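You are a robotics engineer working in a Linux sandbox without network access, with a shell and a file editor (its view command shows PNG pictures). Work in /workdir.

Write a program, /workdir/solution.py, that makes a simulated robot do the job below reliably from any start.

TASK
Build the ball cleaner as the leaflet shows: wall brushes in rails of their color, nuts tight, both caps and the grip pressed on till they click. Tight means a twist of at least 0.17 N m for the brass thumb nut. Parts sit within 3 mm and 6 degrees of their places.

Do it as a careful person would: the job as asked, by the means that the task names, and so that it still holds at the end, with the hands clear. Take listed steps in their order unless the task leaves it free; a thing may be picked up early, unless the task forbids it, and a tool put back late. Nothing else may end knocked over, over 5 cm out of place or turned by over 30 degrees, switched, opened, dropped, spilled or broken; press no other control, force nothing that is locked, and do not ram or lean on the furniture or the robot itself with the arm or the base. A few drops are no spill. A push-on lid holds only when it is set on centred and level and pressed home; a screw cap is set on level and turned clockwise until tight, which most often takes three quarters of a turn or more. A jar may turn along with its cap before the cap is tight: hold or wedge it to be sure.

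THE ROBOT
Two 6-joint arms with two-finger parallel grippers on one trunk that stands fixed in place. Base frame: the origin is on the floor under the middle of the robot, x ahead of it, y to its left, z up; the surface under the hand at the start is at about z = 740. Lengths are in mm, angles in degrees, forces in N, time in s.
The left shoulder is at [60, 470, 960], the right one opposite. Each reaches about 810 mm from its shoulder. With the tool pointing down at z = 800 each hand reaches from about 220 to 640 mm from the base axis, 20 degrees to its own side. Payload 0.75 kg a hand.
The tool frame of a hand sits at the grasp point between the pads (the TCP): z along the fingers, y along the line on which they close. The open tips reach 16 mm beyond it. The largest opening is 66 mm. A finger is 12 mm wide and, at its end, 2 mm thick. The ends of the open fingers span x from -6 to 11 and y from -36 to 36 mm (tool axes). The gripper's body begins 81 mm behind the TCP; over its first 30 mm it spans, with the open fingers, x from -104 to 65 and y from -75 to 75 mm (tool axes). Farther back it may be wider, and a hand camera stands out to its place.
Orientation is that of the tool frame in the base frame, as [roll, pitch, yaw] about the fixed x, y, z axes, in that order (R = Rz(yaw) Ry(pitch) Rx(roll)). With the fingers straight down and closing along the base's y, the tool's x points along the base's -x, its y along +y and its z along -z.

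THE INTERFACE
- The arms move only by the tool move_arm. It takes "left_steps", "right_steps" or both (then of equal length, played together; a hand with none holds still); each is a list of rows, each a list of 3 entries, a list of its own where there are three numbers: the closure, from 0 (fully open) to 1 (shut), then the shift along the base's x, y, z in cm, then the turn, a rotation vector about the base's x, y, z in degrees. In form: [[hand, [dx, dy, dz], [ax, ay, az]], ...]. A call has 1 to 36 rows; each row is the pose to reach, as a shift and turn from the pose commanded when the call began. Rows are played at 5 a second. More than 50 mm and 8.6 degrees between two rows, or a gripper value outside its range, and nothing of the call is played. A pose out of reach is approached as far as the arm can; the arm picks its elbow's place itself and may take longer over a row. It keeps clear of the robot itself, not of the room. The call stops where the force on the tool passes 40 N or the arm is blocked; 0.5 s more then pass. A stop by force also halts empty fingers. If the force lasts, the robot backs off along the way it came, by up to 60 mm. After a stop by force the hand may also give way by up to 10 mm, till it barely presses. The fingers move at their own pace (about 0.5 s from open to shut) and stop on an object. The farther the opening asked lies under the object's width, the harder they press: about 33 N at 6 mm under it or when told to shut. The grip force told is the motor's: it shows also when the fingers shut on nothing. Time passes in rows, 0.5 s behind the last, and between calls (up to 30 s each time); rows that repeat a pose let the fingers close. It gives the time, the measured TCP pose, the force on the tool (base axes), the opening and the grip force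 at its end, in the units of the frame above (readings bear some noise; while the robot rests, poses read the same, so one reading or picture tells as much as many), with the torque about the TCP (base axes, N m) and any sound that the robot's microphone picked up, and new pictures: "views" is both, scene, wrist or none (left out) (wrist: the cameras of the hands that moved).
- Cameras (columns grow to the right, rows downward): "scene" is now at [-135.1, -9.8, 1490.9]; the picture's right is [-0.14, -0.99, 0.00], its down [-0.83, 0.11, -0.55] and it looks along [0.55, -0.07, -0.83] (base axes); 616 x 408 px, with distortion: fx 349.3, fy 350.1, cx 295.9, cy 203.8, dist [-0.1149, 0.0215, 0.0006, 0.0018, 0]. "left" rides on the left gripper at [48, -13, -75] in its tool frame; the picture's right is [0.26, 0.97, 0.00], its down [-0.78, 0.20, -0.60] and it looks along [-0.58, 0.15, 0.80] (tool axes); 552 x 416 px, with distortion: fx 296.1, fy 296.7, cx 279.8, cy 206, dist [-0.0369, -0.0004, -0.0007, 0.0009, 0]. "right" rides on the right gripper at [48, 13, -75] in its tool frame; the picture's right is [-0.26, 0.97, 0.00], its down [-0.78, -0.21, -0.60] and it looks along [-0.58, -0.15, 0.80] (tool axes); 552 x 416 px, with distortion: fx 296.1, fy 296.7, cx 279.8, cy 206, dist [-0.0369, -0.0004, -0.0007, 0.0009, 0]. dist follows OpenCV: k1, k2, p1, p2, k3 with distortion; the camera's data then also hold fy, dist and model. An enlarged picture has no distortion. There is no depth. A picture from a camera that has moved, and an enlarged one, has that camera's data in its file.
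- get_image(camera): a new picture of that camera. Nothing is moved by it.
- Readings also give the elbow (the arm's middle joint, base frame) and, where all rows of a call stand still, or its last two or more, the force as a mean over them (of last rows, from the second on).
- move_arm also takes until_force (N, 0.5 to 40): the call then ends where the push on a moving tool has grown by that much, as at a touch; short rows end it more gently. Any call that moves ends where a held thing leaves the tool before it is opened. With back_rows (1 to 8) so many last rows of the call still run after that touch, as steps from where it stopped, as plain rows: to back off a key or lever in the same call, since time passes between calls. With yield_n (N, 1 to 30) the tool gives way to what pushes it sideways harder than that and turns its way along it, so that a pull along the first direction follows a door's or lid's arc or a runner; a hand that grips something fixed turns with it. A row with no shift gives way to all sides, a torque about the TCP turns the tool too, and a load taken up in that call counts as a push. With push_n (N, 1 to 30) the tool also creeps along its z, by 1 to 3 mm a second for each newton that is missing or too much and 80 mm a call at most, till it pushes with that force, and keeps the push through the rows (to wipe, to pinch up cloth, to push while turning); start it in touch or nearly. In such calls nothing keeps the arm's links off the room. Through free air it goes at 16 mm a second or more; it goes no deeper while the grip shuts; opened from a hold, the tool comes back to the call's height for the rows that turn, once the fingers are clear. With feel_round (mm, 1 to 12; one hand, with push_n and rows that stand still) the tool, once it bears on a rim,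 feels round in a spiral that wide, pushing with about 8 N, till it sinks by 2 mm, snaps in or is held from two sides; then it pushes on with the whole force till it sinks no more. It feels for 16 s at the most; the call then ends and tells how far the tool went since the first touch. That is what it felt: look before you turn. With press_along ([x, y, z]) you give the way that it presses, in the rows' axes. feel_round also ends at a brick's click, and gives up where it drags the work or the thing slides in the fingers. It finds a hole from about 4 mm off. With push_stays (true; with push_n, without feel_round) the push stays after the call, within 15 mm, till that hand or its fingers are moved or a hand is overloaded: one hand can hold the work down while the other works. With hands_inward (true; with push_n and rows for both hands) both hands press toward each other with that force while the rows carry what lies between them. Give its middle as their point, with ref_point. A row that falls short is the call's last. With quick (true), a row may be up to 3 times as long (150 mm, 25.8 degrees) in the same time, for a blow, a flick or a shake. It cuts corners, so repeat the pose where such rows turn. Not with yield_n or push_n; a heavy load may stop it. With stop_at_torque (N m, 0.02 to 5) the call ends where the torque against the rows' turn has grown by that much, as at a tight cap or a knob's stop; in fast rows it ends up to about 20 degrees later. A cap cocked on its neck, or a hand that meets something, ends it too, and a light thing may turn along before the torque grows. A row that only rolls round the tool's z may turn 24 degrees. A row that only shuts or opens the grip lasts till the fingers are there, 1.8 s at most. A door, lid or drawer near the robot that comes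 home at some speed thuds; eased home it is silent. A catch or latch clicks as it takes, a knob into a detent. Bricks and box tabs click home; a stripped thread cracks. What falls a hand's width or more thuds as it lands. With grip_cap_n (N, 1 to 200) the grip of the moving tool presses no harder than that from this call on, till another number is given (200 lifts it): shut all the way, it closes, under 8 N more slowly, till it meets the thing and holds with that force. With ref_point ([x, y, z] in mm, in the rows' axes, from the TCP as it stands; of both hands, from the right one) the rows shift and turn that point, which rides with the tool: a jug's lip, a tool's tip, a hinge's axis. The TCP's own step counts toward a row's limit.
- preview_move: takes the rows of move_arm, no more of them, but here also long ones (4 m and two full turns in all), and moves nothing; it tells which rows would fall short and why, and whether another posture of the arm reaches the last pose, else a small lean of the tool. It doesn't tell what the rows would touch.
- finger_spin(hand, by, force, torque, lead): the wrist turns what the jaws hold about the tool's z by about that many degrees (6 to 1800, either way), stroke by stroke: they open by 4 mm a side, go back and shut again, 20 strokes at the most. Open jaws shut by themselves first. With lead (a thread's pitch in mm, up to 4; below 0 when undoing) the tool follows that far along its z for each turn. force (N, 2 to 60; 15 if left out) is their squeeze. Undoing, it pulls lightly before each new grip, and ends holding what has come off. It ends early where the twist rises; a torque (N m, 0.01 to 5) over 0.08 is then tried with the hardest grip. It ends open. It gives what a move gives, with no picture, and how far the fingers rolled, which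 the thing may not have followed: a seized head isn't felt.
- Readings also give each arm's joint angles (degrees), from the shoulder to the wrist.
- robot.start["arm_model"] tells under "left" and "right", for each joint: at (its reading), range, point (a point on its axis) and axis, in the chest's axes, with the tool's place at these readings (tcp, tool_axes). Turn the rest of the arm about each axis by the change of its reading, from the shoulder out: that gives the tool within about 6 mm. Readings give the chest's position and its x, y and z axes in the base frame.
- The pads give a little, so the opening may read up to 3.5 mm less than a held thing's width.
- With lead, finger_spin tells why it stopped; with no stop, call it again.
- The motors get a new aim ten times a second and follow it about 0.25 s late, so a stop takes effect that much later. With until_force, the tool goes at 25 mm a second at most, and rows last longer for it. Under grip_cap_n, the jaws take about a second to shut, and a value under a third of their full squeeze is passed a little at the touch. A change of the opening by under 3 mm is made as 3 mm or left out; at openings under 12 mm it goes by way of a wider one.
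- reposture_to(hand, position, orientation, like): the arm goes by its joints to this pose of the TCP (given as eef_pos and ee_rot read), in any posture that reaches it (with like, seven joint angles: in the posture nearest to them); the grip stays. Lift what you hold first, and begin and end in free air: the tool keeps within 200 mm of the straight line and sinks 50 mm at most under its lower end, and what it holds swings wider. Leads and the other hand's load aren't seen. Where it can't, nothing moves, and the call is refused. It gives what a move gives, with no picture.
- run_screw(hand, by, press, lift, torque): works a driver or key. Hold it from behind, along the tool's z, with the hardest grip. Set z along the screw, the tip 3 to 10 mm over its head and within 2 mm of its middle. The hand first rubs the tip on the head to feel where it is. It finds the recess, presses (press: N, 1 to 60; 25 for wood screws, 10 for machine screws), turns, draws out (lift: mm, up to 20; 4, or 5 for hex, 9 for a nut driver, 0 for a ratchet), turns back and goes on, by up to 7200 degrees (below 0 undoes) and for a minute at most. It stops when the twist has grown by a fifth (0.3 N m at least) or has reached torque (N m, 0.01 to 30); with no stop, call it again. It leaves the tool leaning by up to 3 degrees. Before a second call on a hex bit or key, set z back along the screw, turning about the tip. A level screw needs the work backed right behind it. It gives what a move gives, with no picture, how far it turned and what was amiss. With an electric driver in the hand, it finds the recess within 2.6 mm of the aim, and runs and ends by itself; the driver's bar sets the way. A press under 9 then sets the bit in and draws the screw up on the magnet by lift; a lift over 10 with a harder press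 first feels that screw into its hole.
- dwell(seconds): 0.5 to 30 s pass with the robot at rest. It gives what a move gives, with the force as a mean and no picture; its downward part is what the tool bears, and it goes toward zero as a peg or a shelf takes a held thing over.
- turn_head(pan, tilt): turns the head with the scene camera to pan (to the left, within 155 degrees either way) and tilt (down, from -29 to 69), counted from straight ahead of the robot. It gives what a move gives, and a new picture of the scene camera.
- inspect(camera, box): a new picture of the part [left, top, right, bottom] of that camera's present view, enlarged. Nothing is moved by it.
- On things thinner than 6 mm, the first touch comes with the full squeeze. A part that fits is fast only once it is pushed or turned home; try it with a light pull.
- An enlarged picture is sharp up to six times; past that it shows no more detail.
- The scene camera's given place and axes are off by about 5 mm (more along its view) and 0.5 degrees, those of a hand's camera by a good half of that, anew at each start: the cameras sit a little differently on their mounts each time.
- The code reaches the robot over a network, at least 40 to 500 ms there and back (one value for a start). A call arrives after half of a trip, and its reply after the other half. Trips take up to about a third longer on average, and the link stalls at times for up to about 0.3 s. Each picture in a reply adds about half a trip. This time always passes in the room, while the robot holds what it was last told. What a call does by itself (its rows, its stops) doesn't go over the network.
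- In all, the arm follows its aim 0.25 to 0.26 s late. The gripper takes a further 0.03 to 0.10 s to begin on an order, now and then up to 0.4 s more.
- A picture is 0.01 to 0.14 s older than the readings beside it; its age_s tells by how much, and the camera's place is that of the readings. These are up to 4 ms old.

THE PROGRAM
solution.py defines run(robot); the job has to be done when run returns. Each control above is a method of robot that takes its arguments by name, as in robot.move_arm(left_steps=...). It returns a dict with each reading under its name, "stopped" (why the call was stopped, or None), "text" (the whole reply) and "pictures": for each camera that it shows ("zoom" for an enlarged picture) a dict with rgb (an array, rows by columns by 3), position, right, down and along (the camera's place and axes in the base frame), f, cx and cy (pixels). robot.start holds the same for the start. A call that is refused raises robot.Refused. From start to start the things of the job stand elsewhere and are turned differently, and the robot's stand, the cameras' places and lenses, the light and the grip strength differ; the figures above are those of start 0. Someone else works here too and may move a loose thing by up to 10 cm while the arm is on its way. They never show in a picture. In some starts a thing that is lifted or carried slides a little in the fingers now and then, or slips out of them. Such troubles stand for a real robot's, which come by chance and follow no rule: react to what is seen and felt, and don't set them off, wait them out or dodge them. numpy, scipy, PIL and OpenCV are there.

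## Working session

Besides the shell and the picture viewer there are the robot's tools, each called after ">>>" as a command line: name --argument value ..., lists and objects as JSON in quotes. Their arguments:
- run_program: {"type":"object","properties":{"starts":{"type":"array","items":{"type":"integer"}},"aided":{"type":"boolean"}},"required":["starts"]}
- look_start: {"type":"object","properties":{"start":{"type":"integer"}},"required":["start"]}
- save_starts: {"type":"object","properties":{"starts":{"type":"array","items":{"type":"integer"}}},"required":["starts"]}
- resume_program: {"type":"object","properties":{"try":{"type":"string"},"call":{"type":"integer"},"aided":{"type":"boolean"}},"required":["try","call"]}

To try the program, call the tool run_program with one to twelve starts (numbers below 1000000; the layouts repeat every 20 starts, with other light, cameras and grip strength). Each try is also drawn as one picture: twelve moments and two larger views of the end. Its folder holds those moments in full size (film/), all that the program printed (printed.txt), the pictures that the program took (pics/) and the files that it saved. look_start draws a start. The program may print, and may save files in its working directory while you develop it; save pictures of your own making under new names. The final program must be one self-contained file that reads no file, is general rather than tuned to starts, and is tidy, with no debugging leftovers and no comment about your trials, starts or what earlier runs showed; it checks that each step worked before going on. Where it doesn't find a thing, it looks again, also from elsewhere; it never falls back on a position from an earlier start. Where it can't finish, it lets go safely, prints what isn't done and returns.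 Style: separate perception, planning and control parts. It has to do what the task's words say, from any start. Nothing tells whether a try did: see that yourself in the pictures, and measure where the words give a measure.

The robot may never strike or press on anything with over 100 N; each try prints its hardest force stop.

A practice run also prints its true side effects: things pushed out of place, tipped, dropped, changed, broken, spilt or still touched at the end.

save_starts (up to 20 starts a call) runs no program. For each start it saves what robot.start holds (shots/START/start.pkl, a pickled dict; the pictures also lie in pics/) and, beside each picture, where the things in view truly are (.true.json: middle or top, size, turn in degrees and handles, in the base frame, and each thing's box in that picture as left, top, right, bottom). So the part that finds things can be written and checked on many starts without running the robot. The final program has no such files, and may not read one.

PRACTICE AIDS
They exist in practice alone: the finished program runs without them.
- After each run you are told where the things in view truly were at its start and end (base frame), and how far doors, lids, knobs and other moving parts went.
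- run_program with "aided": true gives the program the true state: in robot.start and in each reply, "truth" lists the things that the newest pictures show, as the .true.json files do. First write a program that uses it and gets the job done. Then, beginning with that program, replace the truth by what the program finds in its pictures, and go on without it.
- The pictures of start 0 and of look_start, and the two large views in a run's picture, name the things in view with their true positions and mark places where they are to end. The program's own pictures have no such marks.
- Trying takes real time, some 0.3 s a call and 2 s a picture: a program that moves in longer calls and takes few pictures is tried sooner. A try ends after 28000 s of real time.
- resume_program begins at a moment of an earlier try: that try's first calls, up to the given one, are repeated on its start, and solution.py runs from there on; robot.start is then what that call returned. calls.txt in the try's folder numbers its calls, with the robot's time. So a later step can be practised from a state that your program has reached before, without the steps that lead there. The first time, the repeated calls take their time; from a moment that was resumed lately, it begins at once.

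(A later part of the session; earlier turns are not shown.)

```bash
cd /workdir; cat src/ea_plan.py src/f_control.py
```

```text
# =============================================================================
# Planning: where each part goes, and how it is held on the way
# =============================================================================


class Halt(Exception):
    """Something cannot be done; the text says what."""


class Mishap(Halt):
    """Something did not go as expected, and is worth another try."""


class Grasp:
    """How a part is held, in its own frame; `flat` faces also fix its turn in the fingers."""

    def __init__(self, spot, yaw, lean, width, flat, cost):
        self.width, self.flat, self.cost = width, flat, cost
        self.frame, self.tool = upright(*spot, yaw), hand_pose(spot, yaw, lean)
        self.opening = min(OPEN, width + 18) if width else 0


class Place(namedtuple("Place", "base seat entry leave rest")):
    """A seat on a base; a part meets it at the height `entry`, is brought down to `leave` and stays at `rest`."""

    @property
    def pose(self):
        return self.base.pose @ self.seat

    def offset_of(self, part):
        """How far a part is from the seat, along the axes of the base."""
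        return (inverse(self.base.pose) @ part.pose - self.seat)[:3, 3]

    def tool_for(self, part, height, aside=(0, 0)):
        """The tool's pose that holds a part at a height over the seat."""
        return self.base.pose @ pose((*aside, height)) @ self.seat @ inverse(part.local)


TURNS = [upright(yaw=yaw) for yaw in range(0, 360, 20)]
USUAL_LEANS = (0, 10, 18, 26, 34, 42)
# The leans with which a part that lies on its side or on its head is taken and turned up.
TURNING_LEANS = (-25, -40, 50, -50, 63, -63, 90, -90, 140, -130, 180)


def grasps(spots, width, flat=False, leans=USUAL_LEANS, best=0):
    """Grasps at spots that are given as (spot, yaw, cost)."""
    return [Grasp(spot, yaw, lean, width, flat, cost + abs(lean - best) / 10)
            for spot, yaw, cost in spots for lean in leans]


def all_round(height, cost=0):
    return [((0, 0, height), yaw, cost) for yaw in range(0, 360, 20)]


def round_grasps(height, width, fallen_height):
    """Grasps on a round part: the usual ones, and dearer ones for when it has fallen over."""
    return grasps(all_round(height), width) + grasps(all_round(fallen_height, 4), width, leans=(*TURNING_LEANS, 40))


BRUSH_GRASPS = grasps([((-1, 0, 55), 0, 0), ((1, 0, 55), 180, 3)], 40, True, (-20, -10, *USUAL_LEANS), 18) \
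    + grasps([((-3.5, 0, 54), yaw, 6) for yaw in (0, 180)], 40, True, (*TURNING_LEANS[:8], 42)) \
    + grasps([((-3.5, 0, z), yaw, 9) for z in (30, 8) for yaw in (0, 180)], 40, True, (90, -90, 63, -63, 117, -117))
GRASPS = {
    "floor brush": grasps(all_round(20), 23),
    "red wall brush": BRUSH_GRASPS,
    "blue wall brush": BRUSH_GRASPS,
    "rotor": grasps(all_round(60), 12) + grasps(all_round(55, 4), 12, leans=TURNING_LEANS[:8]),
    "seal ring": grasps([((*polar(75, ear + side * 24), height), ear + side * 114, cost)
                         for ear in (0, 110, -110) for side in (-1, 1) for height, cost in ((3, 0), (7, 4))], 9, True),
    "lid": grasps([((*PORT, 13), yaw, cost) for yaw, cost in ((30, 0), (-30, 0), (0, 1), (150, 2), (-150, 2))], 49),
    "nut": round_grasps(11, 25, 10),
    "port cap": round_grasps(9, 58, 5),
    "bushing": round_grasps(15, 30, 11),
    "crank": grasps([((0, -16, 9), -90, 0), ((0, -16, 9), 90, 3)], 22.5, True)
    + grasps([((*CRANK_PIN, 25), yaw, 6) for yaw in (0, 180)], 8, leans=(*TURNING_LEANS[:8], 0, 42)),
    "shaft cap": round_grasps(9, 20.6, 7),
    "grip": round_grasps(22, 21.6, 22),
}
# The wrist turns a nut about the tool's own axis.
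SPIN_HEIGHT = 11.5
SPINS = grasps([((*polar(-PINCH[0], yaw), SPIN_HEIGHT), yaw, 0) for yaw in range(0, 360, 20)], 25, leans=(0,))
TUB_BY_WALL = grasps([((-74.5, 0, 68), yaw, cost) for yaw, cost in ((-90, 0), (90, 0.5))], 9, True, (15, 26, 34))
TUB_BY_POST = grasps([((0, 0, 44), yaw, 0) for yaw in (-90, 90)], 8, leans=(0, 10, 18))


def pokes(part):
    """Ways to set shut fingertips on the top of a part."""
    return grasps(all_round(part.model.high[2] + TIP), 0, leans=(0, 10))


def swivels(grip):
    """Grasps in which the grip can tip along with the crank that it stands on."""
    return [grasp for grasp in grasps(all_round(22), 21.6, leans=(0, 10))
            if abs((grip.local @ grasp.tool)[0, 1]) > 0.97]


# A step sets a part on the first free seat of its base, and leaves it "loose", "pressed" or "screwed".
Step = namedtuple("Step", "part base seats entry leave finish")
LEAFLET = [
    Step("floor brush", "tub", [upright(z=FLOOR)], POST_TOP - FLOOR, 0, "loose"),
    *[Step(f"{colour} wall brush", "tub", [upright(*polar(62.75, angle), FLOOR, angle)
                                           for angle in RAILS if RAILS[angle] == colour], RAIL_TOP - FLOOR, 25, "loose")
      for colour in ("red", "blue", "red", "blue")],
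    Step("rotor", "tub", [upright(z=40)], POST_TOP - 40, 0, "loose"),
    Step("seal ring", "tub", [upright(z=RIM)], STUD_TOP - RIM, 6, "loose"),
    Step("lid", "tub", [upright(z=RIM + 5)], STUD_TOP - RIM - 5, 1, "loose"),
    *[Step("nut", "tub", [upright(*at, RIM + 10) for at in STUDS], STUD_TOP - RIM - 10, 7, "screwed")] * 3,
    Step("port cap", "lid", [upright(*PORT, 9)], 8, 1, "pressed"),
    Step("bushing", "lid", [upright(z=-1.5)], 46.5, 0, "loose"),
    Step("crank", "rotor", [upright(z=69)], 18.5, 0, "loose"),
    Step("grip", "crank", [upright(*CRANK_PIN, CRANK_TOP)], 25, 7, "pressed"),
    Step("shaft cap", "rotor", [upright(z=81)], 6.5, 2.5, "pressed"),
]
# Here both hands reach all of the tub from straight above.
WORKPLACE = upright(292, -35, 0, 6)
BARE_TABLE = Area((370, 0), (120, 360))
# A held part is first looked at this far over the entry of its seat.
HOVER = 32


def handy(tool):
    """Tells whether a hand points downward with its fingers about level with each other."""
    return tool[2, 2] < -0.42 and abs(tool[2, 1]) < 0.35


class Planner:
    """Chooses the arm, the grasp and the seat, within reach and clear of all things."""

    def __init__(self, arms, scene):
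        self.arms, self.scene = arms, scene

    def clear(self, tool, opening, but):
        """Tells whether the hand at a pose is free of the trunk, the table and all things but one."""
        lumps = [(lump, tool @ at) for lump, at in fingers(opening)] + [(lump, tool) for lump in PALM]
        corners = np.vstack([apply(at, lump.vertices) for lump, at in lumps])
        bearers = [bearer for bearer in self.scene.bearers if bearer.name in ("board", "lid") and bearer is not but]
        if TRUNK.meets(corners, 20) or np.any(corners[:, 2] < self.scene.support(corners[:, :2], bearers).max(0) - 2.5):
            return False
        points = np.vstack([np.zeros((0, 3))] + [apply(thing.pose, thing.model.points) for thing in self.scene.things
                                                 if thing is not but and thing.name != "board"])
        points = points[np.linalg.norm(points - tool[:3, 3], axis=1) < 180]
        return not any(lump.meets(apply(inverse(at), points), 1.5) for lump, at in lumps)

    def reaches(self, arm, tool):
        """Tells whether an arm reaches a pose with its wrist neither straight nor rolled to its end."""
        joints = arm.posture(tool) if arm.stretch(tool) < arm.REACH - 6 and arm.bend(tool) > 15 else None
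        return joints is not None and abs(joints[5]) < 165 and abs(joints[3]) < 100 and joints[4] > 10

    def workable(self, arm, tool, rise, opening, but):
        """Tells whether an arm can come straight down to a pose from some height."""
        return self.reaches(arm, lifted(tool, rise)) and self.reaches(arm, tool) and self.clear(tool, opening, but)

    def awkwardness(self, arm, tool):
        """A cost for turning the wrist far, for holding it straight and for reaching far."""
        away = tool[:3, 3] - arm.shoulder
        twist = wrap(yaw_of(tool @ DOWN) - np.degrees(np.arctan2(away[1], away[0])))
        return (twist / 130) ** 2 + (22 / (arm.bend(tool) + 1)) ** 2 + (arm.stretch(tool) / 600) ** 4

    def holds(self, thing, where, choices):
        """Yields the workable ones of some grasps on a thing at a pose as (cost, arm, grasp), best first."""
        ranked = [(grasp.cost + self.awkwardness(arm, where @ grasp.tool), arm, grasp)
                  for grasp in choices if handy(where @ grasp.tool) for arm in self.arms]
        for cost, arm, grasp in sorted(ranked, key=lambda entry: entry[0]):
            if self.workable(arm, where @ grasp.tool, 50, grasp.opening, thing):
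                yield cost, arm, grasp

    def hold(self, thing, choices):
        """The best arm and grasp for a thing where it stands."""
        for _, arm, grasp in self.holds(thing, thing.pose, choices):
            return arm, grasp
        raise Halt(f"no hand can reach the {thing.name}")

    def delivery(self, arm, part, grasp, places, limit=np.inf):
        """The cost and the first of some places that suits a part that is held in some way, or None."""
        turned = [(rank, place._replace(seat=place.seat @ spin))
                  for rank, place in enumerate(places) for spin in TURNS[:1 if part.period else None]]
        ranked = [(3 * rank + self.awkwardness(arm, place.pose @ grasp.tool), place)
                  for rank, place in turned if handy(place.pose @ grasp.tool)]
        for cost, place in sorted(ranked, key=lambda entry: entry[0]):
            tool = lifted(place.pose @ grasp.tool, place.leave)
            if cost < limit and self.workable(arm, tool, place.entry + HOVER - place.leave, grasp.width + 8, part):
                return cost, place
        return None

    def direct(self, part, where, places):
        """The best arm and grasp to take a part from a pose to one of some places, or None."""
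        best, least = None, np.inf
        choices = [grasp for grasp in GRASPS[part.name] if tilt_of(grasp.tool) + tilt_of(places[0].seat) > 110]
        for cost, arm, grasp in self.holds(part, where, choices):
            if cost >= least:
                break
            found = self.delivery(arm, part, grasp, places, least - cost)
            if found:
                best, least = (arm, grasp), cost + found[0]
        return best

    def seats(self, part, step):
        """The places of a step that no other part has taken."""
        bases = self.scene.named(step.base)
        if not bases:
            raise Mishap(f"the {step.base} is not in sight")
        rest = 0 if step.finish == "loose" else step.leave
        places = [Place(bases[0], seat, step.entry, step.leave, rest) for seat in step.seats]
        return [place for place in places if not any(
            twin is not part and twin.parent is place.base and np.linalg.norm(place.offset_of(twin)[:2]) < 15
            for twin in self.scene.named(part.name))]

    def sitting_poses(self, part, step):
        """The poses that a part may have once it is set on one of its seats."""
        return [lifted(place.pose, height) for place in (self.seats(part, step) if self.scene.named(step.base) else ())
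                for height in {0, place.leave}]

    def stops(self, part):
        """Places on the bare table with room for a part and a hand; the more upright and the nearer first."""
        spots = grid(BARE_TABLE, 40)
        size = np.abs(np.r_[part.model.low[:2], part.model.high[:2]]).max()
        for thing in self.scene.things:
            if thing is not part:
                local = apply(inverse(thing.pose), np.insert(spots, 2, thing.pose[2, 3], axis=1))
                outside = np.maximum(np.maximum(thing.model.low - local, local - thing.model.high), 0)
                spots = spots[np.linalg.norm(outside, axis=1) > size + (20 if thing.name == "board" else 45)]
        spots = sorted(spots, key=lambda spot: np.linalg.norm(spot - part.pose[:2, 3]))[::3][:8]
        return [Place(self.scene.table, upright(*spot, 0, yaw) @ rest, 0, 0, 0) for rest in rests(part.name)
                for spot in spots for yaw in range(0, 360, 45 if part.period or abs(rest[2, 2]) < 0.999 else 360)]

    def detour(self, part, holds, places):
        """One of some arms and grasps, and a stop from which the part gets on to some places or more upright."""
        stops = self.stops(part)
        for stop in stops:
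            found = next(((arm, grasp, delivery[1]) for arm, grasp in holds
                          if (delivery := self.delivery(arm, part, grasp, [stop]))), None)
            better = [other for other in stops if tilt_of(other.seat) < tilt_of(stop.seat) - 20
                      and np.linalg.norm((other.seat - stop.seat)[:2, 3]) < 35][::-1]
            if found and (not places or self.direct(part, found[2].pose, places)
                          or better and self.direct(part, found[2].pose, better)):
                return found
        raise Halt(f"no hand can bring the {part.name} to its place")

    def pick(self, part, step):
        """The arm and the grasp that take a part to its seat, or else to a stop on the way there."""
        places = self.seats(part, step)
        return self.direct(part, part.pose, places) or self.detour(
            part, [hold[1:] for hold in islice(self.holds(part, part.pose, GRASPS[part.name]), 12)], places)[:2]

    def place(self, arm, part, places):
        """Where to bring a held part: to one of some places if its grasp will do, else to a stop."""
        found = self.delivery(arm, part, part.grasp, places)
        return found[1] if found else self.detour(part, [(arm, part.grasp)], places)[2]

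    def seat_of(self, part, step):
        """The place of a step in which a part sits, or is as deep as it goes before it is made fast, or None."""
        for place in self.seats(part, step) if part.parent else ():
            off = inverse(place.pose) @ part.pose
            if np.linalg.norm(off[:2, 3]) < 2.7 and -4 < off[2, 3] < place.rest + (4.7 if place.rest else 2.7) \
                    and tilt_of(off) < 12 and (not part.period or abs(yaw_of(off)) < 5.5):
                return place
        return None

    def lookouts(self, spots):
        """Yields for each of some spots an arm, the pose from which its camera looks down on it, and the spot."""
        for spot in spots:
            arm = max(self.arms, key=lambda arm: arm.sign * spot[1])
            away = spot - arm.shoulder[:2]
            goals = [hand_pose((*spot, TABLE_HEIGHT), np.degrees(np.arctan2(away[1], away[0])), lean)
                     @ pose((25, 0, -190)) for lean in (0, 15, 30)]
            for goal in [goal for goal in goals if self.workable(arm, goal, 0, OPEN, None)][:1]:
                yield arm, goal, spot


# =============================================================================
# Control: moving two soft arms
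# =============================================================================

FULL_SQUEEZE = 200


class Arm:
    """One arm: its readings, its estimated tool and camera, and the aim that its motors hold.

    A joint sags from its aim and rests anywhere within a friction band, so the aim has to lead it.
    Each move also scatters a little, so where the aim lies is learnt over several moves.
    """

    BAND = np.array([0.23, 0.74, 0.35, 0.04, 0.12, 0.17])
    SCATTER = 0.12
    SAG = np.array([0, 0.23, 0.2, 1.3, 1.3, 0]) / 100
    STIFFNESS = np.array([1.35, 3.9, 3.8, 0.8, 1.0, 0.25])
    READ_STIFFNESS = np.array([1.5, 2.0, 2.0, 0.45, 0.45, 0.25])
    REACH = 588.0

    def __init__(self, side, start, belief):
        self.side, self.sign = side, 1 if side == "left" else -1
        chest = pose(start["chest position"], np.transpose(start["chest axes"]))
        self.chain = Chain(start["arm_model"][side], chest)
        self.shoulder = self.chain.points[1]
        # Whether the last joint counts clockwise or the other way, as seen along the fingers.
        self.sense = np.sign(self.chain.axes[5] @ self.chain.tool[:3, 2])
        self.linkage = Linkage(belief, self.chain, self.chain.rest)
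        self.read(start)
        self.tool = Frame(belief, self.linkage, np.eye(4), spread(1.5, 1.5, 2, 0.5, 0.5, 0.5))
        mount = inverse(self.reading) @ Picture(start["pictures"][side]).read
        self.camera = Frame(belief, self.tool, mount, spread(3, 3, 3, 0.4, 0.4, 0.4))
        self.opening = self.width
        self.lose_aim()

    def read(self, reply):
        def value(name):
            return np.array(reply[f"{self.side}_{name}"], float)

        self.reading = pose(value("eef_pos"), Rotation.from_euler("xyz", value("ee_rot"), True).as_matrix())
        self.force, self.torque = value("force"), value("torque")
        self.width, self.squeeze = float(value("grip_width")), float(value("gripper_force"))
        rounded_joints = value("joint angles")[Chain.JOINTS]
        joints = self.chain.solve(self.reading, rounded_joints)
        self.joints = rounded_joints if joints is None else joints
        self.linkage.read(self.joints)

    @property
    def closure(self):
        return float(np.clip(1 - self.opening / OPEN, 0, 1))

    @property
    def twist(self):
        """The torque with which the hand turns something clockwise."""
        return -self.torque @ self.reading[:3, 2]

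    def lose_aim(self):
        """Guesses the aim anew after the robot has changed it by itself."""
        self.aim, self.unsure = self.joints + self.slack(), np.full(6, 0.4 ** 2)

    def learn_aim(self, moved, lead):
        """Takes in a free move: each joint that slid trails the aim by its lead."""
        slid = (np.abs(moved) > 0.1) & (np.abs(lead) > 0.01)
        slack = np.where(slid, lead, np.clip(self.aim - self.joints, -self.BAND, self.BAND))
        self.unsure = self.unsure + (0.02 + 0.01 * np.linalg.norm(moved[:5])) ** 2
        gain = self.unsure / (self.unsure + self.SCATTER ** 2)
        self.aim = self.aim + gain * (self.joints + slack - self.aim)
        self.unsure *= 1 - gain * slid

    def tool_at(self, joints):
        return self.chain.links(self.linkage.true_joints(joints))[0] @ self.tool.local

    def stretch(self, goal):
        """How far the wrist is from the shoulder with the tool at this pose."""
        return np.linalg.norm(apply(goal, (0, 0, -200)) - self.shoulder)

    def bend(self, goal):
        """About how far the wrist is bent with the tool at this pose."""
        away, stretch = apply(goal, (0, 0, -200)) - self.shoulder, self.stretch(goal)
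        upper, fore = np.linalg.norm(np.diff(self.chain.points[[1, 2, 4]], axis=0), axis=1)
        dip = np.arccos(np.clip((fore ** 2 + stretch ** 2 - upper ** 2) / (2 * fore * stretch), -1, 1)) \
            - np.arcsin(away[2] / stretch)
        forearm = np.r_[np.cos(dip) * away[:2] / np.linalg.norm(away[:2]), -np.sin(dip)]
        return np.degrees(np.arccos(np.clip(forearm @ goal[:3, 2], -1, 1)))

    def posture(self, goal, near=None):
        """Joint readings that put the tool truly at this pose, or None."""
        joints = self.linkage.solve(goal @ inverse(self.tool.local), self.chain.guess(goal) if near is None else near)
        if near is None and joints is not None:
            joints[5] = wrap(joints[5])
        low, high = self.chain.limits.T
        margin = 1 if near is None else -1
        return joints if joints is not None and np.all((joints > low + margin) & (joints < high - margin)) else None

    def line(self, goal, start=None, partly=False):
        """Postures along a straight way of the tool from a posture to a pose, or `partly` as far as it goes."""
        way = [self.joints if start is None else start]
        first = self.tool_at(way[0])
        twist = pose_twist(inverse(first) @ goal)
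        count = int(max(np.linalg.norm(twist[:3]) / 12, np.linalg.norm(twist[3:]) / 8)) + 1
        for share in np.arange(1, count + 1) / count:
            joints = self.posture(first @ twist_pose(share * twist), way[-1])
            if joints is None and not partly:
                raise Mishap(f"the {self.side} arm cannot reach {goal[:3, 3].round()}")
            way.append(way[-1] if joints is None else joints)
        return way

    def effort(self, way, speed):
        """How many rows each stretch of a way needs at a speed in mm for each row."""
        tools = [self.chain.links(joints)[0] for joints in way]
        steps = np.array([pose_twist(inverse(a) @ b) for a, b in zip(tools, tools[1:])])
        return np.maximum(np.linalg.norm(steps[:, :3], axis=1) / speed,
                          np.linalg.norm(steps[:, 3:], axis=1) / min(7.0, speed / 2.5)) + 1e-6

    def paced(self, way, speed):
        """One posture for each row, starting and ending gently."""
        rows = np.r_[0, np.cumsum(self.effort(way, speed))]
        count = int(np.ceil(rows[-1] + 1.5))
        paces = np.minimum(1, np.minimum(np.arange(count) + 1, np.arange(count)[::-1] + 0.5) / 2)
        marks = np.cumsum(paces) / paces.sum() * rows[-1]
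        return np.column_stack([np.interp(marks, rows, column) for column in np.transpose(way)])

    def leading(self, postures):
        """The aims that draw the joints through these postures against their friction."""
        aims, lead, resting = [], np.zeros(6), self.joints
        for joints in postures:
            moving = np.abs(joints - resting) > 0.05
            lead = np.where(moving, np.sign(joints - resting) * self.BAND, lead)
            resting = np.where(moving, joints, resting)
            aims.append(joints + lead)
        return aims

    def straining(self, force):
        """How far the aim must lie beyond the joints to push with a force."""
        tool, points, axes = self.chain.links(self.joints)
        bend = np.cross(axes, tool[:3, 3] - points) @ force / 1000 / self.STIFFNESS
        return bend + np.clip(bend, -self.BAND, self.BAND)

    def slack(self):
        """How far the aim lies from the joints, as the force reading tells."""
        points, axes = self.chain.links(self.joints)[1:]
        torques = np.r_[np.cross(axes, points[4] - points)[:3] @ self.force / 1000, axes[3:] @ self.torque]
        return -torques / self.READ_STIFFNESS

    def rows(self, aims):
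        """The aims as rows of move_arm."""
        start, *tools = (self.chain.links(aim - self.SAG * self.chain.levers(aim))[0] for aim in [self.aim, *aims])
        return [[self.closure, ((tool - start)[:3, 3] / 10).tolist(),
                 turn_vector(tool[:3, :3] @ start[:3, :3].T).tolist()] for tool in tools]

    def lumps(self):
        """The arm and the hand as lumps that can hide things, with their poses."""
        points = self.chain.links(self.joints)[1]
        limbs = [(Wedge(np.vstack([points[a] + 38 * CUBE, points[b] + 38 * CUBE])), np.eye(4))
                 for a, b in ((1, 2), (2, 4))]
        return limbs + [(lump, self.tool.pose) for lump in PALM]


class Body:
    """The robot's controls; every reply updates both arms and the count of parts that clicked home."""

    def __init__(self, robot, belief):
        self.robot = robot
        self.left, self.right = self.arms = [Arm(side, robot.start, belief) for side in ("left", "right")]
        self.clicks = 0

    def call(self, control, **arguments):
        try:
            reply = getattr(self.robot, control)(**arguments)
        except self.robot.Refused as refusal:
            raise Mishap(f"{control} was refused: {refusal}") from refusal
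        if "left_eef_pos" in reply:
            for arm in self.arms:
                arm.read(reply)
        heard = str(reply.get("heard"))
        self.clicks += heard.count("snap") + heard.count("click") - heard.count("pop")
        return reply

    def play(self, tracks, **limits):
        """Plays a list of aims for each arm; returns why they were stopped, or None."""
        length = max(len(aims) for aims in tracks.values())
        tracks = {arm: list(aims) + [aims[-1]] * (length - len(aims)) for arm, aims in tracks.items()}
        first, stopped = 0, None
        while first < length and not stopped:
            last = min(length, first + 36)
            reply = self.call("move_arm", **{f"{arm.side}_steps": arm.rows(aims[first:last])
                                             for arm, aims in tracks.items()}, **limits)
            stopped = reply["stopped"] or ("out of reach" if "out of reach" in reply["text"] else None)
            for arm, aims in tracks.items():
                arm.aim = aims[last - 1]
                if stopped:
                    arm.lose_aim()
            first = last
        return stopped

    def follow(self, ways, speed, free=True):
        """Draws the arms along ways of postures, through `free` air or not; returns why they were stopped."""
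        tracks = {arm: arm.leading(arm.paced(way, speed)) for arm, way in ways.items()}
        before = {arm: arm.joints for arm in ways}
        stopped = self.play(tracks)
        if free and not stopped:
            for arm, way in ways.items():
                arm.learn_aim(arm.joints - before[arm], tracks[arm][-1] - way[-1])
        return stopped

    def strain(self, arm, aim):
        """Eases the aim of an arm that bears on something to a new one."""
        return self.play({arm: [*np.linspace(arm.aim, aim, 5)[1:], aim]})

    def grip(self, arm, opening):
        """Opens or shuts a hand that stands still."""
        arm.opening = min(opening, OPEN)
        self.play({arm: [arm.aim] * 3}, grip_cap_n=FULL_SQUEEZE)

    def roll(self, arm, angle, pace=22, aim=None, **limits):
        """Waits for the fingers, takes up an aim and rolls to a clockwise angle; returns why it was stopped."""
        start = arm.aim if aim is None else aim
        end = np.r_[start[:5], arm.sense * angle]
        return self.play({arm: [arm.aim, *np.linspace(start, end, int(abs(end - start)[5] / pace) + 2)]}, **limits)
```

```bash
cd /workdir; cat src/g_skills.py src/h_job.py
```

```text
# =============================================================================
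# Control: moves that are guided by pictures
# =============================================================================

# Sideways offsets at which a part is tried on its seat, one after another.
PROBES = np.array([(0, 0)] * 3 + [polar(0.8 + 0.11 * i, 137.5 * i) for i in range(15)])
PRESS_FORCES = (10, 15, 19, 23, 28, 33)
ROLL, STROKES, DROP_PER_STROKE, NUT_SQUEEZE = 160, 14, 0.9, 22
# In N m: the rise that ends a stroke, the twist that is aimed at, and the least that is tight beyond the friction.
NUT_RISE, NUT_TWIST, NUT_TIGHT = 0.19, 0.39, 0.3
NEAREST_AIM = 222.0
CLEARANCE = 22.0


class Skills:
    """Carrying, taking, setting in, pressing and screwing, on top of the arms and the scene."""

    def __init__(self, body, scene):
        self.body, self.scene = body, scene

    def held(self, arm):
        return next((thing for thing in self.scene.things if thing.parent is arm.tool), None)

    def holder(self, part):
        return next((arm for arm in self.body.arms if part.parent is arm.tool), None)

    def outline(self, arm):
        """Points of the fingertips and of what they hold, in the tool's frame."""
        tips = np.array([(3, side * (arm.width / 2 + 3), 17) for side in (-1, 1)])
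        part = self.held(arm)
        return tips if part is None else np.vstack([tips, apply(inverse(arm.tool.pose), part.corners)])

    def bulk(self, arm):
        return np.vstack([self.outline(arm)] + [lump.vertices for lump in PALM])

    def raised(self, arm, goal, lowest):
        """A pose over `goal` with all of the hand and its load above a height, drawn in to stay in reach."""
        goal = lifted(goal, max(0, lowest - apply(goal, self.bulk(arm))[:, 2].min()))
        while arm.stretch(goal) > arm.REACH:
            inward = (arm.shoulder - apply(goal, (0, 0, -200))) * (1, 1, 0)
            goal = pose(3 * inward / np.linalg.norm(inward)) @ goal
        return goal

    def route(self, arm, goal):
        """Postures that take the hand up, over all that stands on its way, and down to a pose."""
        end = arm.posture(goal)
        if end is None:
            raise Mishap(f"the {arm.side} arm cannot reach {goal[:3, 3].round()}")
        swept = np.vstack([apply(arm.tool_at(joints), self.bulk(arm)) for joints in np.linspace(arm.joints, end, 20)])
        lowest = self.scene.table.pose[2, 3] + CLEARANCE
        for thing in self.scene.things:
            corners = thing.corners
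            near = np.all((swept > corners.min(0) - 45)[:, :2] & (swept < corners.max(0) + 45)[:, :2], axis=1)
            if thing.parent is not arm.tool and np.any(near & (swept[:, 2] < corners[:, 2].max() + 60)):
                lowest = max(lowest, corners[:, 2].max() + CLEARANCE)
        rise = arm.line(self.raised(arm, arm.tool.pose, lowest), partly=True)
        sink = arm.line(self.raised(arm, goal, lowest), end, partly=True)[::-1]
        middle = [arm.posture(self.raised(arm, arm.tool_at(joints), lowest), joints)
                  for joints in np.linspace(rise[-1], sink[0], 16)[1:-1]]
        return rise + [joints for joints in middle if joints is not None] + sink

    def parking(self, arms):
        """Ways to the side of the table for those of some arms that are not there."""
        goals = {arm: hand_pose((340, arm.sign * 540, 960)) for arm in arms}
        return {arm: self.route(arm, goal) for arm, goal in goals.items()
                if np.linalg.norm((arm.tool.pose - goal)[:3, 3]) > 60}

    def move(self, ways, speed=32, free=True):
        """Follows ways, and checks that nothing stopped the arms and that they still hold their loads."""
        stopped = self.body.follow(ways, speed, free) if ways else None
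        for arm in ways:
            part = self.held(arm)
            if part is not None and (arm.width < part.grasp.width - 6 or "left the tool" in str(stopped)):
                part.lose()
                raise Mishap(f"the {part.name} slipped out of the fingers")
        if stopped:
            raise Mishap(f"a move was stopped: {stopped}")

    def park(self):
        """Lets go of what the hands only pinch, and takes them out of the way."""
        for arm in self.body.arms:
            if self.held(arm) is None and arm.opening < arm.width - 1:
                self.body.grip(arm, arm.width + 10)
        self.move(self.parking(self.body.arms))

    def travel(self, arm, goal):
        """Takes a hand to a pose, with the other one out of its way."""
        ways = self.parking([other for other in self.body.arms if other is not arm])
        if arm.sign * goal[1, 3] < 120:
            self.move(ways)
            ways = {}
        self.move({arm: self.route(arm, goal), **ways})

    def settle(self, arm, goal, within=1.0, tries=3):
        """Goes straight to a pose and trims until the fingertips and their load are there within some mm."""
        points = self.outline(arm)
        for _ in range(tries):
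            miss = apply(goal, points) - apply(arm.tool.pose, points)
            if np.linalg.norm(miss * (1, 1, 0.4), axis=1).max() < within:
                return
            self.move({arm: arm.line(goal)}, 12)
            if (arm.tool.pose - goal)[2, 3] > 3 and arm.force[2] > 9:
                arm.lose_aim()
                raise Mishap("something is in the way")

    def rise(self, arm, height):
        self.move({arm: arm.line(self.raised(arm, lifted(arm.tool.pose, height), 0), partly=True)}, 12)

    def look(self, arm, *things):
        """Measures things with what they stand on; the head helps with large loads and where the hand fails."""
        base, target, load = things[0].root, things[-1], self.held(arm)
        order = list(dict.fromkeys([base, *self.scene.turning_with(things[0]), *things]))
        shot = self.scene.hand_shot(arm)
        views = [{thing: self.scene.measure(shot, thing) for thing in order}]
        if False in (views[0][base], views[0][target]) or target is load and load.size > 200:
            shot = self.scene.zoom(np.vstack([thing.corners for thing in order]))
            views.append({thing: self.scene.measure(shot, thing) for thing in order})
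        if base is self.scene.tub and not views[0][base] and views[-1][base] is False:
            raise Mishap("the tub is not where it was")
        if not any(view[target] for view in views) and any(view[target] is False for view in views):
            if target is load:
                load.loosen(load.doubt)
            else:
                target.miss()
            raise Mishap(f"the {target.name} is not where it was")

    def peer(self, arm, goal):
        """A picture from an empty hand at a pose."""
        arm.opening = OPEN
        self.travel(arm, goal)
        shot = self.scene.hand_shot(arm)
        for base in self.scene.things:
            if base.name in BASES:
                self.scene.measure(shot, base)
        return shot

    def approach(self, arm, thing, grasp):
        """Brings the fingers just over a thing, looking at it on the way."""
        arm.opening = grasp.opening
        above = np.clip(thing.top - (thing.pose @ grasp.frame)[2, 3], -6, 14) + 12
        self.travel(arm, lifted(thing.pose @ grasp.tool, above + 25))
        self.look(arm, thing)
        self.settle(arm, lifted(thing.pose @ grasp.tool, above), 1.5)
        self.look(arm, thing)
        thing.grasp = grasp

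    def holding(self, arm, thing):
        """Tells whether shut fingers are as far apart as a thing is wide."""
        return abs(arm.width + 1.3 - thing.grasp.width) < 4

    def pinch(self, arm, thing):
        """Shuts the fingers on a thing that they have approached."""
        self.settle(arm, thing.pose @ thing.grasp.tool, 1.2)
        self.body.grip(arm, 0)
        thing.root.loosen(standing(1.5, 0.5))
        if not self.holding(arm, thing):
            thing.miss()
            raise Mishap(f"the fingers missed the {thing.name}")

    def take(self, arm, part):
        """Takes a part and lifts it straight up, off what holds it."""
        self.pinch(arm, part)
        part.ride_on(arm.tool)
        grasp = part.grasp
        part.doubt = carried(grasp.frame, spread(3, 0.3, 3, 1, 6, 2))
        part.loosen(carried(grasp.frame, spread(0.7, 3, 0.7, 3, 1.5, 3 if grasp.flat else 1)))
        off = pose_twist(inverse(grasp.frame) @ grasp.tool @ part.local @ grasp.frame)
        fixed = [1, 3, 5] if grasp.flat else [1, 3]
        part.constrain(adjoint(inverse(grasp.frame))[fixed], -off[fixed], [0.25, 0.7, 1.0][:len(fixed)])
        arm.unsure += 0.15 ** 2
        self.rise(arm, 28)
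        self.look(arm, part)

    def lower(self, arm, part, place, aside=(0, 0)):
        """Lowers a held part in short steps, so that it never bears hard on anything; returns its offset."""
        lowest = place.leave - 3
        while True:
            height = max(place.offset_of(part)[2] - 7, lowest)
            self.move({arm: arm.line(place.tool_for(part, height, aside))}, 5, free=False)
            offset = place.offset_of(part)
            if offset[2] > height + (2.2 if arm.force[2] > 4.5 else 5.5) or height == lowest:
                return offset

    def insert(self, arm, part, place):
        """Brings a held part over its seat and down into it; where it catches, it is lifted and tried anew."""
        self.travel(arm, place.tool_for(part, place.entry + HOVER))
        part.loosen(0.03 * part.doubt)
        self.look(arm, place.base, part)
        height, drift = place.entry, np.zeros(2)
        for count, probe in enumerate(PROBES):
            inside = height < place.entry - 4
            aside = np.zeros(2) if inside else probe - drift
            self.move({arm: arm.line(place.tool_for(part, height + (2.5 if inside else 6.5), aside))}, 12)
            if count % 3 == 0:
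                part.loosen(0.03 * part.doubt if count else 0)
                self.look(arm, place.base, part)
            if not inside:
                self.move({arm: arm.line(place.tool_for(part, height + 2.5, aside))}, 12)
            offset = self.lower(arm, part, place, aside)
            if offset[2] < place.leave + 2.5:
                return
            height = min(offset[2], place.entry + 3)
            drift += (np.clip(offset[:2] - aside, -1.5, 1.5) - drift) / (count + 2)
        raise Mishap(f"the {part.name} does not go in")

    def set_down(self, arm, part, place):
        """Lays a held part on the table."""
        self.travel(arm, place.tool_for(part, 25))
        self.look(arm, part)
        self.settle(arm, place.tool_for(part, 7), 1.5)
        self.lower(arm, part, place)
        self.release(arm, part, place)
        part.doubt = carried(pose(rotation=place.seat[:3, :3].T), standing(4, 3))

    def back_off(self, arm, thing):
        """Opens the fingers round a thing, rises clear of it and looks at it."""
        self.body.grip(arm, thing.grasp.width + 8)
        self.rise(arm, min(thing.top - apply(arm.tool.pose, PINCH)[2], 20) + 25)
        self.look(arm, thing)

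    def release(self, arm, part, place):
        """Lets go of a part at a place, and measures how it sits."""
        yaw = 2 if part.period else 0.01
        sitting = lifted(place.seat, 0 if part.fast else place.rest)
        part.put(place.base, sitting, spread(0.7, 0.7, 2 + (place.leave - place.rest) / 4, 1, 1, yaw))
        part.doubt = spread(2, 2, 4 + place.leave / 2, 3, 3, 2.5 * yaw)
        part.root.loosen(standing(0.7, 0.3))
        self.back_off(arm, part)
        part.doubt = spread(0.5, 0.5, 0.5, 2, 2, 1.5 * yaw)

    def bear_down(self, arm, part, touch):
        """Pushes straight down from a pose, harder and harder, until a part clicks home."""
        clicks = self.body.clicks
        self.move({arm: arm.line(lifted(touch, -2))}, 5, free=False)
        for force in PRESS_FORCES:
            posture = arm.line(lifted(touch, (arm.tool.pose - touch)[2, 3]))[-1]
            if self.body.clicks > clicks or self.body.strain(arm, posture + arm.straining((0, 0, -force))):
                break
        part.fast |= self.body.clicks > clicks
        self.body.strain(arm, arm.joints)
        part.root.loosen(standing(0.7, 0.3))

    def poke(self, arm, part, grasp):
        """Presses on the top of a part with shut fingers."""
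        self.approach(arm, part, grasp)
        touch = part.pose @ grasp.tool
        self.settle(arm, lifted(touch, 4), 0.8)
        self.bear_down(arm, part, touch)
        part.loosen(spread(0.5, 0.5, 3, 1, 1, 0.01))
        self.rise(arm, 25)

    def steer(self, arm, grip, grasp, press):
        """Pinches the grip, presses it down its pin if told to, and points the crank as in the leaflet."""
        self.approach(arm, grip, grasp)
        self.pinch(arm, grip)
        crank, rotor = grip.parent, grip.parent.parent
        if press:
            self.bear_down(arm, grip, arm.tool.pose)
            grip.shift(pose((0, 0, CRANK_TOP - grip.local[2, 3])))
        rotor.shift(upright(yaw=-yaw_of(rotor.local @ crank.local)))
        for _ in range(2):
            self.move({arm: arm.line(grip.pose @ grasp.tool)}, 5, free=False)
        rotor.loosen(spread(0.3, 0.3, 0.3, 1, 1, 2))
        crank.loosen(spread(0.3, 0.3, 0.5, 1.5, 0.5, 1))
        grip.loosen(spread(0.2, 0.2, 1.5, 0.5, 0.5, 0.01))
        self.back_off(arm, grip)

    def stroke(self, arm, nut, place):
        """Rolls the open hand back round a nut, and turns the nut on; tells whether it began to hold against that."""
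        arm.opening = nut.grasp.width + 10
        self.body.roll(arm, -ROLL, grip_cap_n=FULL_SQUEEZE)
        self.look(arm, nut)
        height = np.clip(place.offset_of(nut)[2], 0, place.leave)
        yaw = yaw_of(inverse(place.pose) @ arm.tool.pose @ inverse(nut.grasp.tool))
        goal = place.pose @ upright(z=height, yaw=yaw) @ nut.grasp.tool
        self.settle(arm, goal, 0.8, 2)
        arm.opening = 0
        sinking = arm.leading(arm.line(lifted(goal, -1.5)))[-1]
        stopped = self.body.roll(arm, ROLL, 18, sinking, grip_cap_n=NUT_SQUEEZE, stop_at_torque=NUT_RISE)
        nut.shift(pose((0, 0, -min(height, DROP_PER_STROKE))))
        nut.loosen(spread(0.1, 0.1, 0.7, 0.3, 0.3, 0.01))
        nut.root.loosen(standing(1, 0.5))
        return bool(stopped) or arm.twist > NUT_RISE + 0.05 or not self.holding(arm, nut)

    def wrench(self, arm, nut):
        """Takes a nut anew and twists it in small steps, past a pair of its flats; returns the greatest torque."""
        self.back_off(arm, nut)
        self.approach(arm, nut, nut.grasp)
        self.pinch(arm, nut)
        twists = [0]
        while twists[-1] < NUT_TWIST and self.holding(arm, nut) and (len(twists) < 11 or twists[-1] > max(twists[:-1])):
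            self.body.roll(arm, arm.sense * arm.aim[5] + 5)
            twists.append(arm.twist)
        self.body.strain(arm, arm.joints)
        return max(twists)

    def screw(self, arm, nut, grasp, place):
        """Turns a nut down its stud in strokes of the wrist, and makes it tight."""
        nut.fast = True
        self.approach(arm, nut, grasp)
        tight = any(self.stroke(arm, nut, place) and self.wrench(arm, nut) > NUT_TIGHT for _ in range(STROKES))
        self.back_off(arm, nut)
        if not tight or place.offset_of(nut)[2] > 3:
            raise Mishap(f"the {nut.name} does not get tight")

    def draw(self, arm, tool):
        """Draws what the fingers pinch to a pose, leading it by as much as it lags, and lets the arm go slack."""
        lag = np.zeros(6)
        for _ in range(4):
            aims = [joints + lag for joints in arm.paced(arm.line(tool), 12)]
            aims = [aim for aim in aims if arm.chain.links(aim)[0][0, 3] > NEAREST_AIM]
            if not aims or self.body.play({arm: aims}) or np.linalg.norm((arm.tool.pose - tool)[:2, 3]) < 5:
                break
            lag = 0.9 * (arm.aim - arm.joints)
        self.body.strain(arm, arm.joints)

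    def drag(self, arm, tub, grasp, goal):
        """Slides the tub over the table."""
        self.approach(arm, tub, grasp)
        self.pinch(arm, tub)
        self.draw(arm, goal @ grasp.tool)
        moved = inverse(tub.parent.pose) @ arm.tool.pose @ inverse(grasp.tool)
        tub.put(tub.parent, upright(*moved[:2, 3], 0, yaw_of(moved)), standing(8, 6))
        self.back_off(arm, tub)


# =============================================================================
# The job: the leaflet's steps, each checked and tried again where needed
# =============================================================================

HEAD_ANGLES = [(0, 46), (14, 54), (-14, 54), (0, 38)]
TRIES = 8
CRANK_SLACK = 2.5


class Job:
    """Builds the ball cleaner; `fitted` lists the parts that are done, each with its step."""

    def __init__(self, robot):
        belief = Belief()
        self.body = Body(robot, belief)
        self.scene = Scene(self.body, belief)
        self.planner = Planner(self.body.arms, self.scene)
        self.skills = Skills(self.body, self.scene)
        self.fitted = []

    def views(self, last):
        """Yields shots with the area to search in each: round a spot and all over, from the head and the hands."""
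        for area in [Area(last, (130, 130))] + TILES:
            yield self.scene.zoom(on_table(area, 30), 25), area
        tub = self.scene.tub.pose[:2, 3]
        spots = [last, tub] + [tub + polar(140, angle) for angle in (0, 90, -90)] \
            + [board.pose[:2, 3] for board in self.scene.named("board")]
        for arm, goal, spot in self.planner.lookouts(spots):
            yield self.skills.peer(arm, goal), Area(spot, (110, 110))

    def find(self, thing, seats):
        """Clears the view, checks where all things are, and searches for one that is missing."""
        last = thing.pose[:2, 3]
        hints = [seat for seat in seats if np.linalg.norm(seat[:2, 3] - last) < 20]
        for angles in HEAD_ANGLES[:2]:
            self.skills.park()
            self.scene.turn_head(*angles)
            self.scene.survey()
            if thing.parent or any(self.scene.hunt(thing, *view, hints) for view in self.views(last)):
                return
        raise Halt(f"the {thing.name} is nowhere to be seen")

    def persist(self, action, thing, *step):
        """Does something with a thing, for a step of the leaflet or not, and tries it again after a mishap."""
        mishap = None
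        for _ in range(TRIES):
            try:
                if mishap or not thing.parent:
                    self.find(thing, self.planner.sitting_poses(thing, *step) if step else [])
                return action(thing, *step)
            except Mishap as trouble:
                print(f"Trouble: {trouble}.")
                mishap = trouble
        raise Halt(mishap)

    def fetch(self, tub):
        """Draws the tub to the workplace: by its wall, and the last bit by its post."""
        goal = self.scene.table.pose @ WORKPLACE
        if np.linalg.norm((tub.pose - goal)[:2, 3]) > 80:
            arm, grasp = self.planner.hold(tub, TUB_BY_WALL)
            self.skills.drag(arm, tub, grasp, goal)
        for _ in range(2):
            if np.linalg.norm((tub.pose - goal)[:2, 3]) > 12:
                arm, grasp = self.planner.hold(tub, TUB_BY_POST)
                self.skills.drag(arm, tub, grasp, pose(goal[:3, 3], tub.pose[:3, :3]))

    def carry(self, part, step):
        """Takes a part to its seat, or to a stop on the way; a close look at it may end that early."""
        arm = self.skills.holder(part)
        if arm is None:
            arm, grasp = self.planner.pick(part, step)
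            self.skills.approach(arm, part, grasp)
            if self.planner.seat_of(part, step) \
                    or part.name in LOOKALIKES and self.scene.realign(self.scene.hand_shot(arm), part):
                return
            self.skills.take(arm, part)
        place = self.planner.place(arm, part, self.planner.seats(part, step))
        if place.base is self.scene.table:
            self.skills.set_down(arm, part, place)
        else:
            clicks = self.body.clicks
            self.skills.insert(arm, part, place)
            part.fast = self.body.clicks > clicks
            self.skills.release(arm, part, place)

    def press_home(self, part):
        """Presses a part on, and any other one that has come off meanwhile, until all have clicked."""
        pressed = list(dict.fromkeys([part] + [other for other, step in self.fitted[::-1] if step.finish == "pressed"]))
        for target in pressed[:1] + pressed:
            if self.body.clicks < len(pressed) and target.name == "grip":
                arm, grasp = self.planner.hold(target, swivels(target))
                self.skills.steer(arm, target, grasp, press=True)
            elif self.body.clicks < len(pressed):
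                arm, grasp = self.planner.hold(target, pokes(target))
                self.skills.poke(arm, target, grasp)
        if self.body.clicks < len(pressed):
            raise Mishap(f"the {part.name} does not click")

    def point_crank(self, grip):
        """Turns the crank by its grip until it points as in the leaflet."""
        for _ in range(3):
            if abs(yaw_of(inverse(self.scene.tub.pose) @ grip.parent.pose)) > CRANK_SLACK:
                arm, grasp = self.planner.hold(grip, swivels(grip))
                self.skills.steer(arm, grip, grasp, press=False)

    def fit(self, part, step):
        """Does what is still to do for a step."""
        for _ in range(5):
            if not part.fast and (self.skills.holder(part) or not self.planner.seat_of(part, step)):
                self.carry(part, step)
        if not part.fast:
            place = self.planner.seat_of(part, step)
            if place is None:
                raise Mishap(f"the {part.name} does not sit right")
            part.ride_on(place.base)
        if step.finish == "screwed":
            arm, grasp = self.planner.hold(part, SPINS)
            place = min(self.planner.seats(part, step), key=lambda place: np.linalg.norm(place.offset_of(part)))
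            self.skills.screw(arm, part, grasp, place)
        if step.finish == "pressed":
            self.press_home(part)
        if part.name == "grip":
            self.point_crank(part)

    def do(self, step):
        spare = [part for part in self.scene.kit
                 if part.name == step.part and all(part is not other for other, _ in self.fitted)]
        part = max(spare, key=lambda part: part.pose[0, 3] if part.parent else 0)
        self.persist(self.fit, part, step)
        self.fitted.append((part, step))

    def prepare(self):
        """Finds the kit, from more sides as long as something is missing, and brings the tub within reach."""
        for arm in self.body.arms:
            self.scene.calibrate(arm, Picture(self.body.robot.start["pictures"][arm.side]))
        self.skills.park()
        for angles in HEAD_ANGLES:
            self.scene.turn_head(*angles)
            self.scene.survey()
            if not self.scene.missing:
                break
        self.persist(self.fetch, self.scene.tub)

    def check(self):
        """Looks the cleaner over; the crank is pointed anew and its cap pressed anew if they need it."""
        self.skills.park()
        shot = self.scene.review(self.scene.tub)
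        gone = [part.name for part, _ in self.fitted[::-1] if self.scene.measure(shot, part) is False]
        for part, step in self.fitted[-2:]:
            self.persist(self.fit, part, step)
        self.skills.park()
        if gone:
            raise Halt(f"not to be seen in its place: {', '.join(gone)}")

    def build(self):
        self.prepare()
        for step in LEAFLET:
            self.do(step)
        self.check()

    def wind_up(self):
        """Sets down what is still held, and takes the hands out of the way."""
        for _ in range(3):
            try:
                for arm in self.body.arms:
                    part = self.skills.held(arm)
                    if part is not None:
                        self.skills.set_down(arm, part, self.planner.place(arm, part, []))
                self.skills.park()
                return
            except Halt as trouble:
                print(f"Trouble: {trouble}.")


def run(robot):
    job = Job(robot)
    try:
        job.build()
        print("The ball cleaner is built.")
    except Halt as reason:
        job.wind_up()
        print(f"Stopped: {reason}.")
        for step in LEAFLET[len(job.fitted):]:
            print(f"Not done: the {step.part}.")
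```

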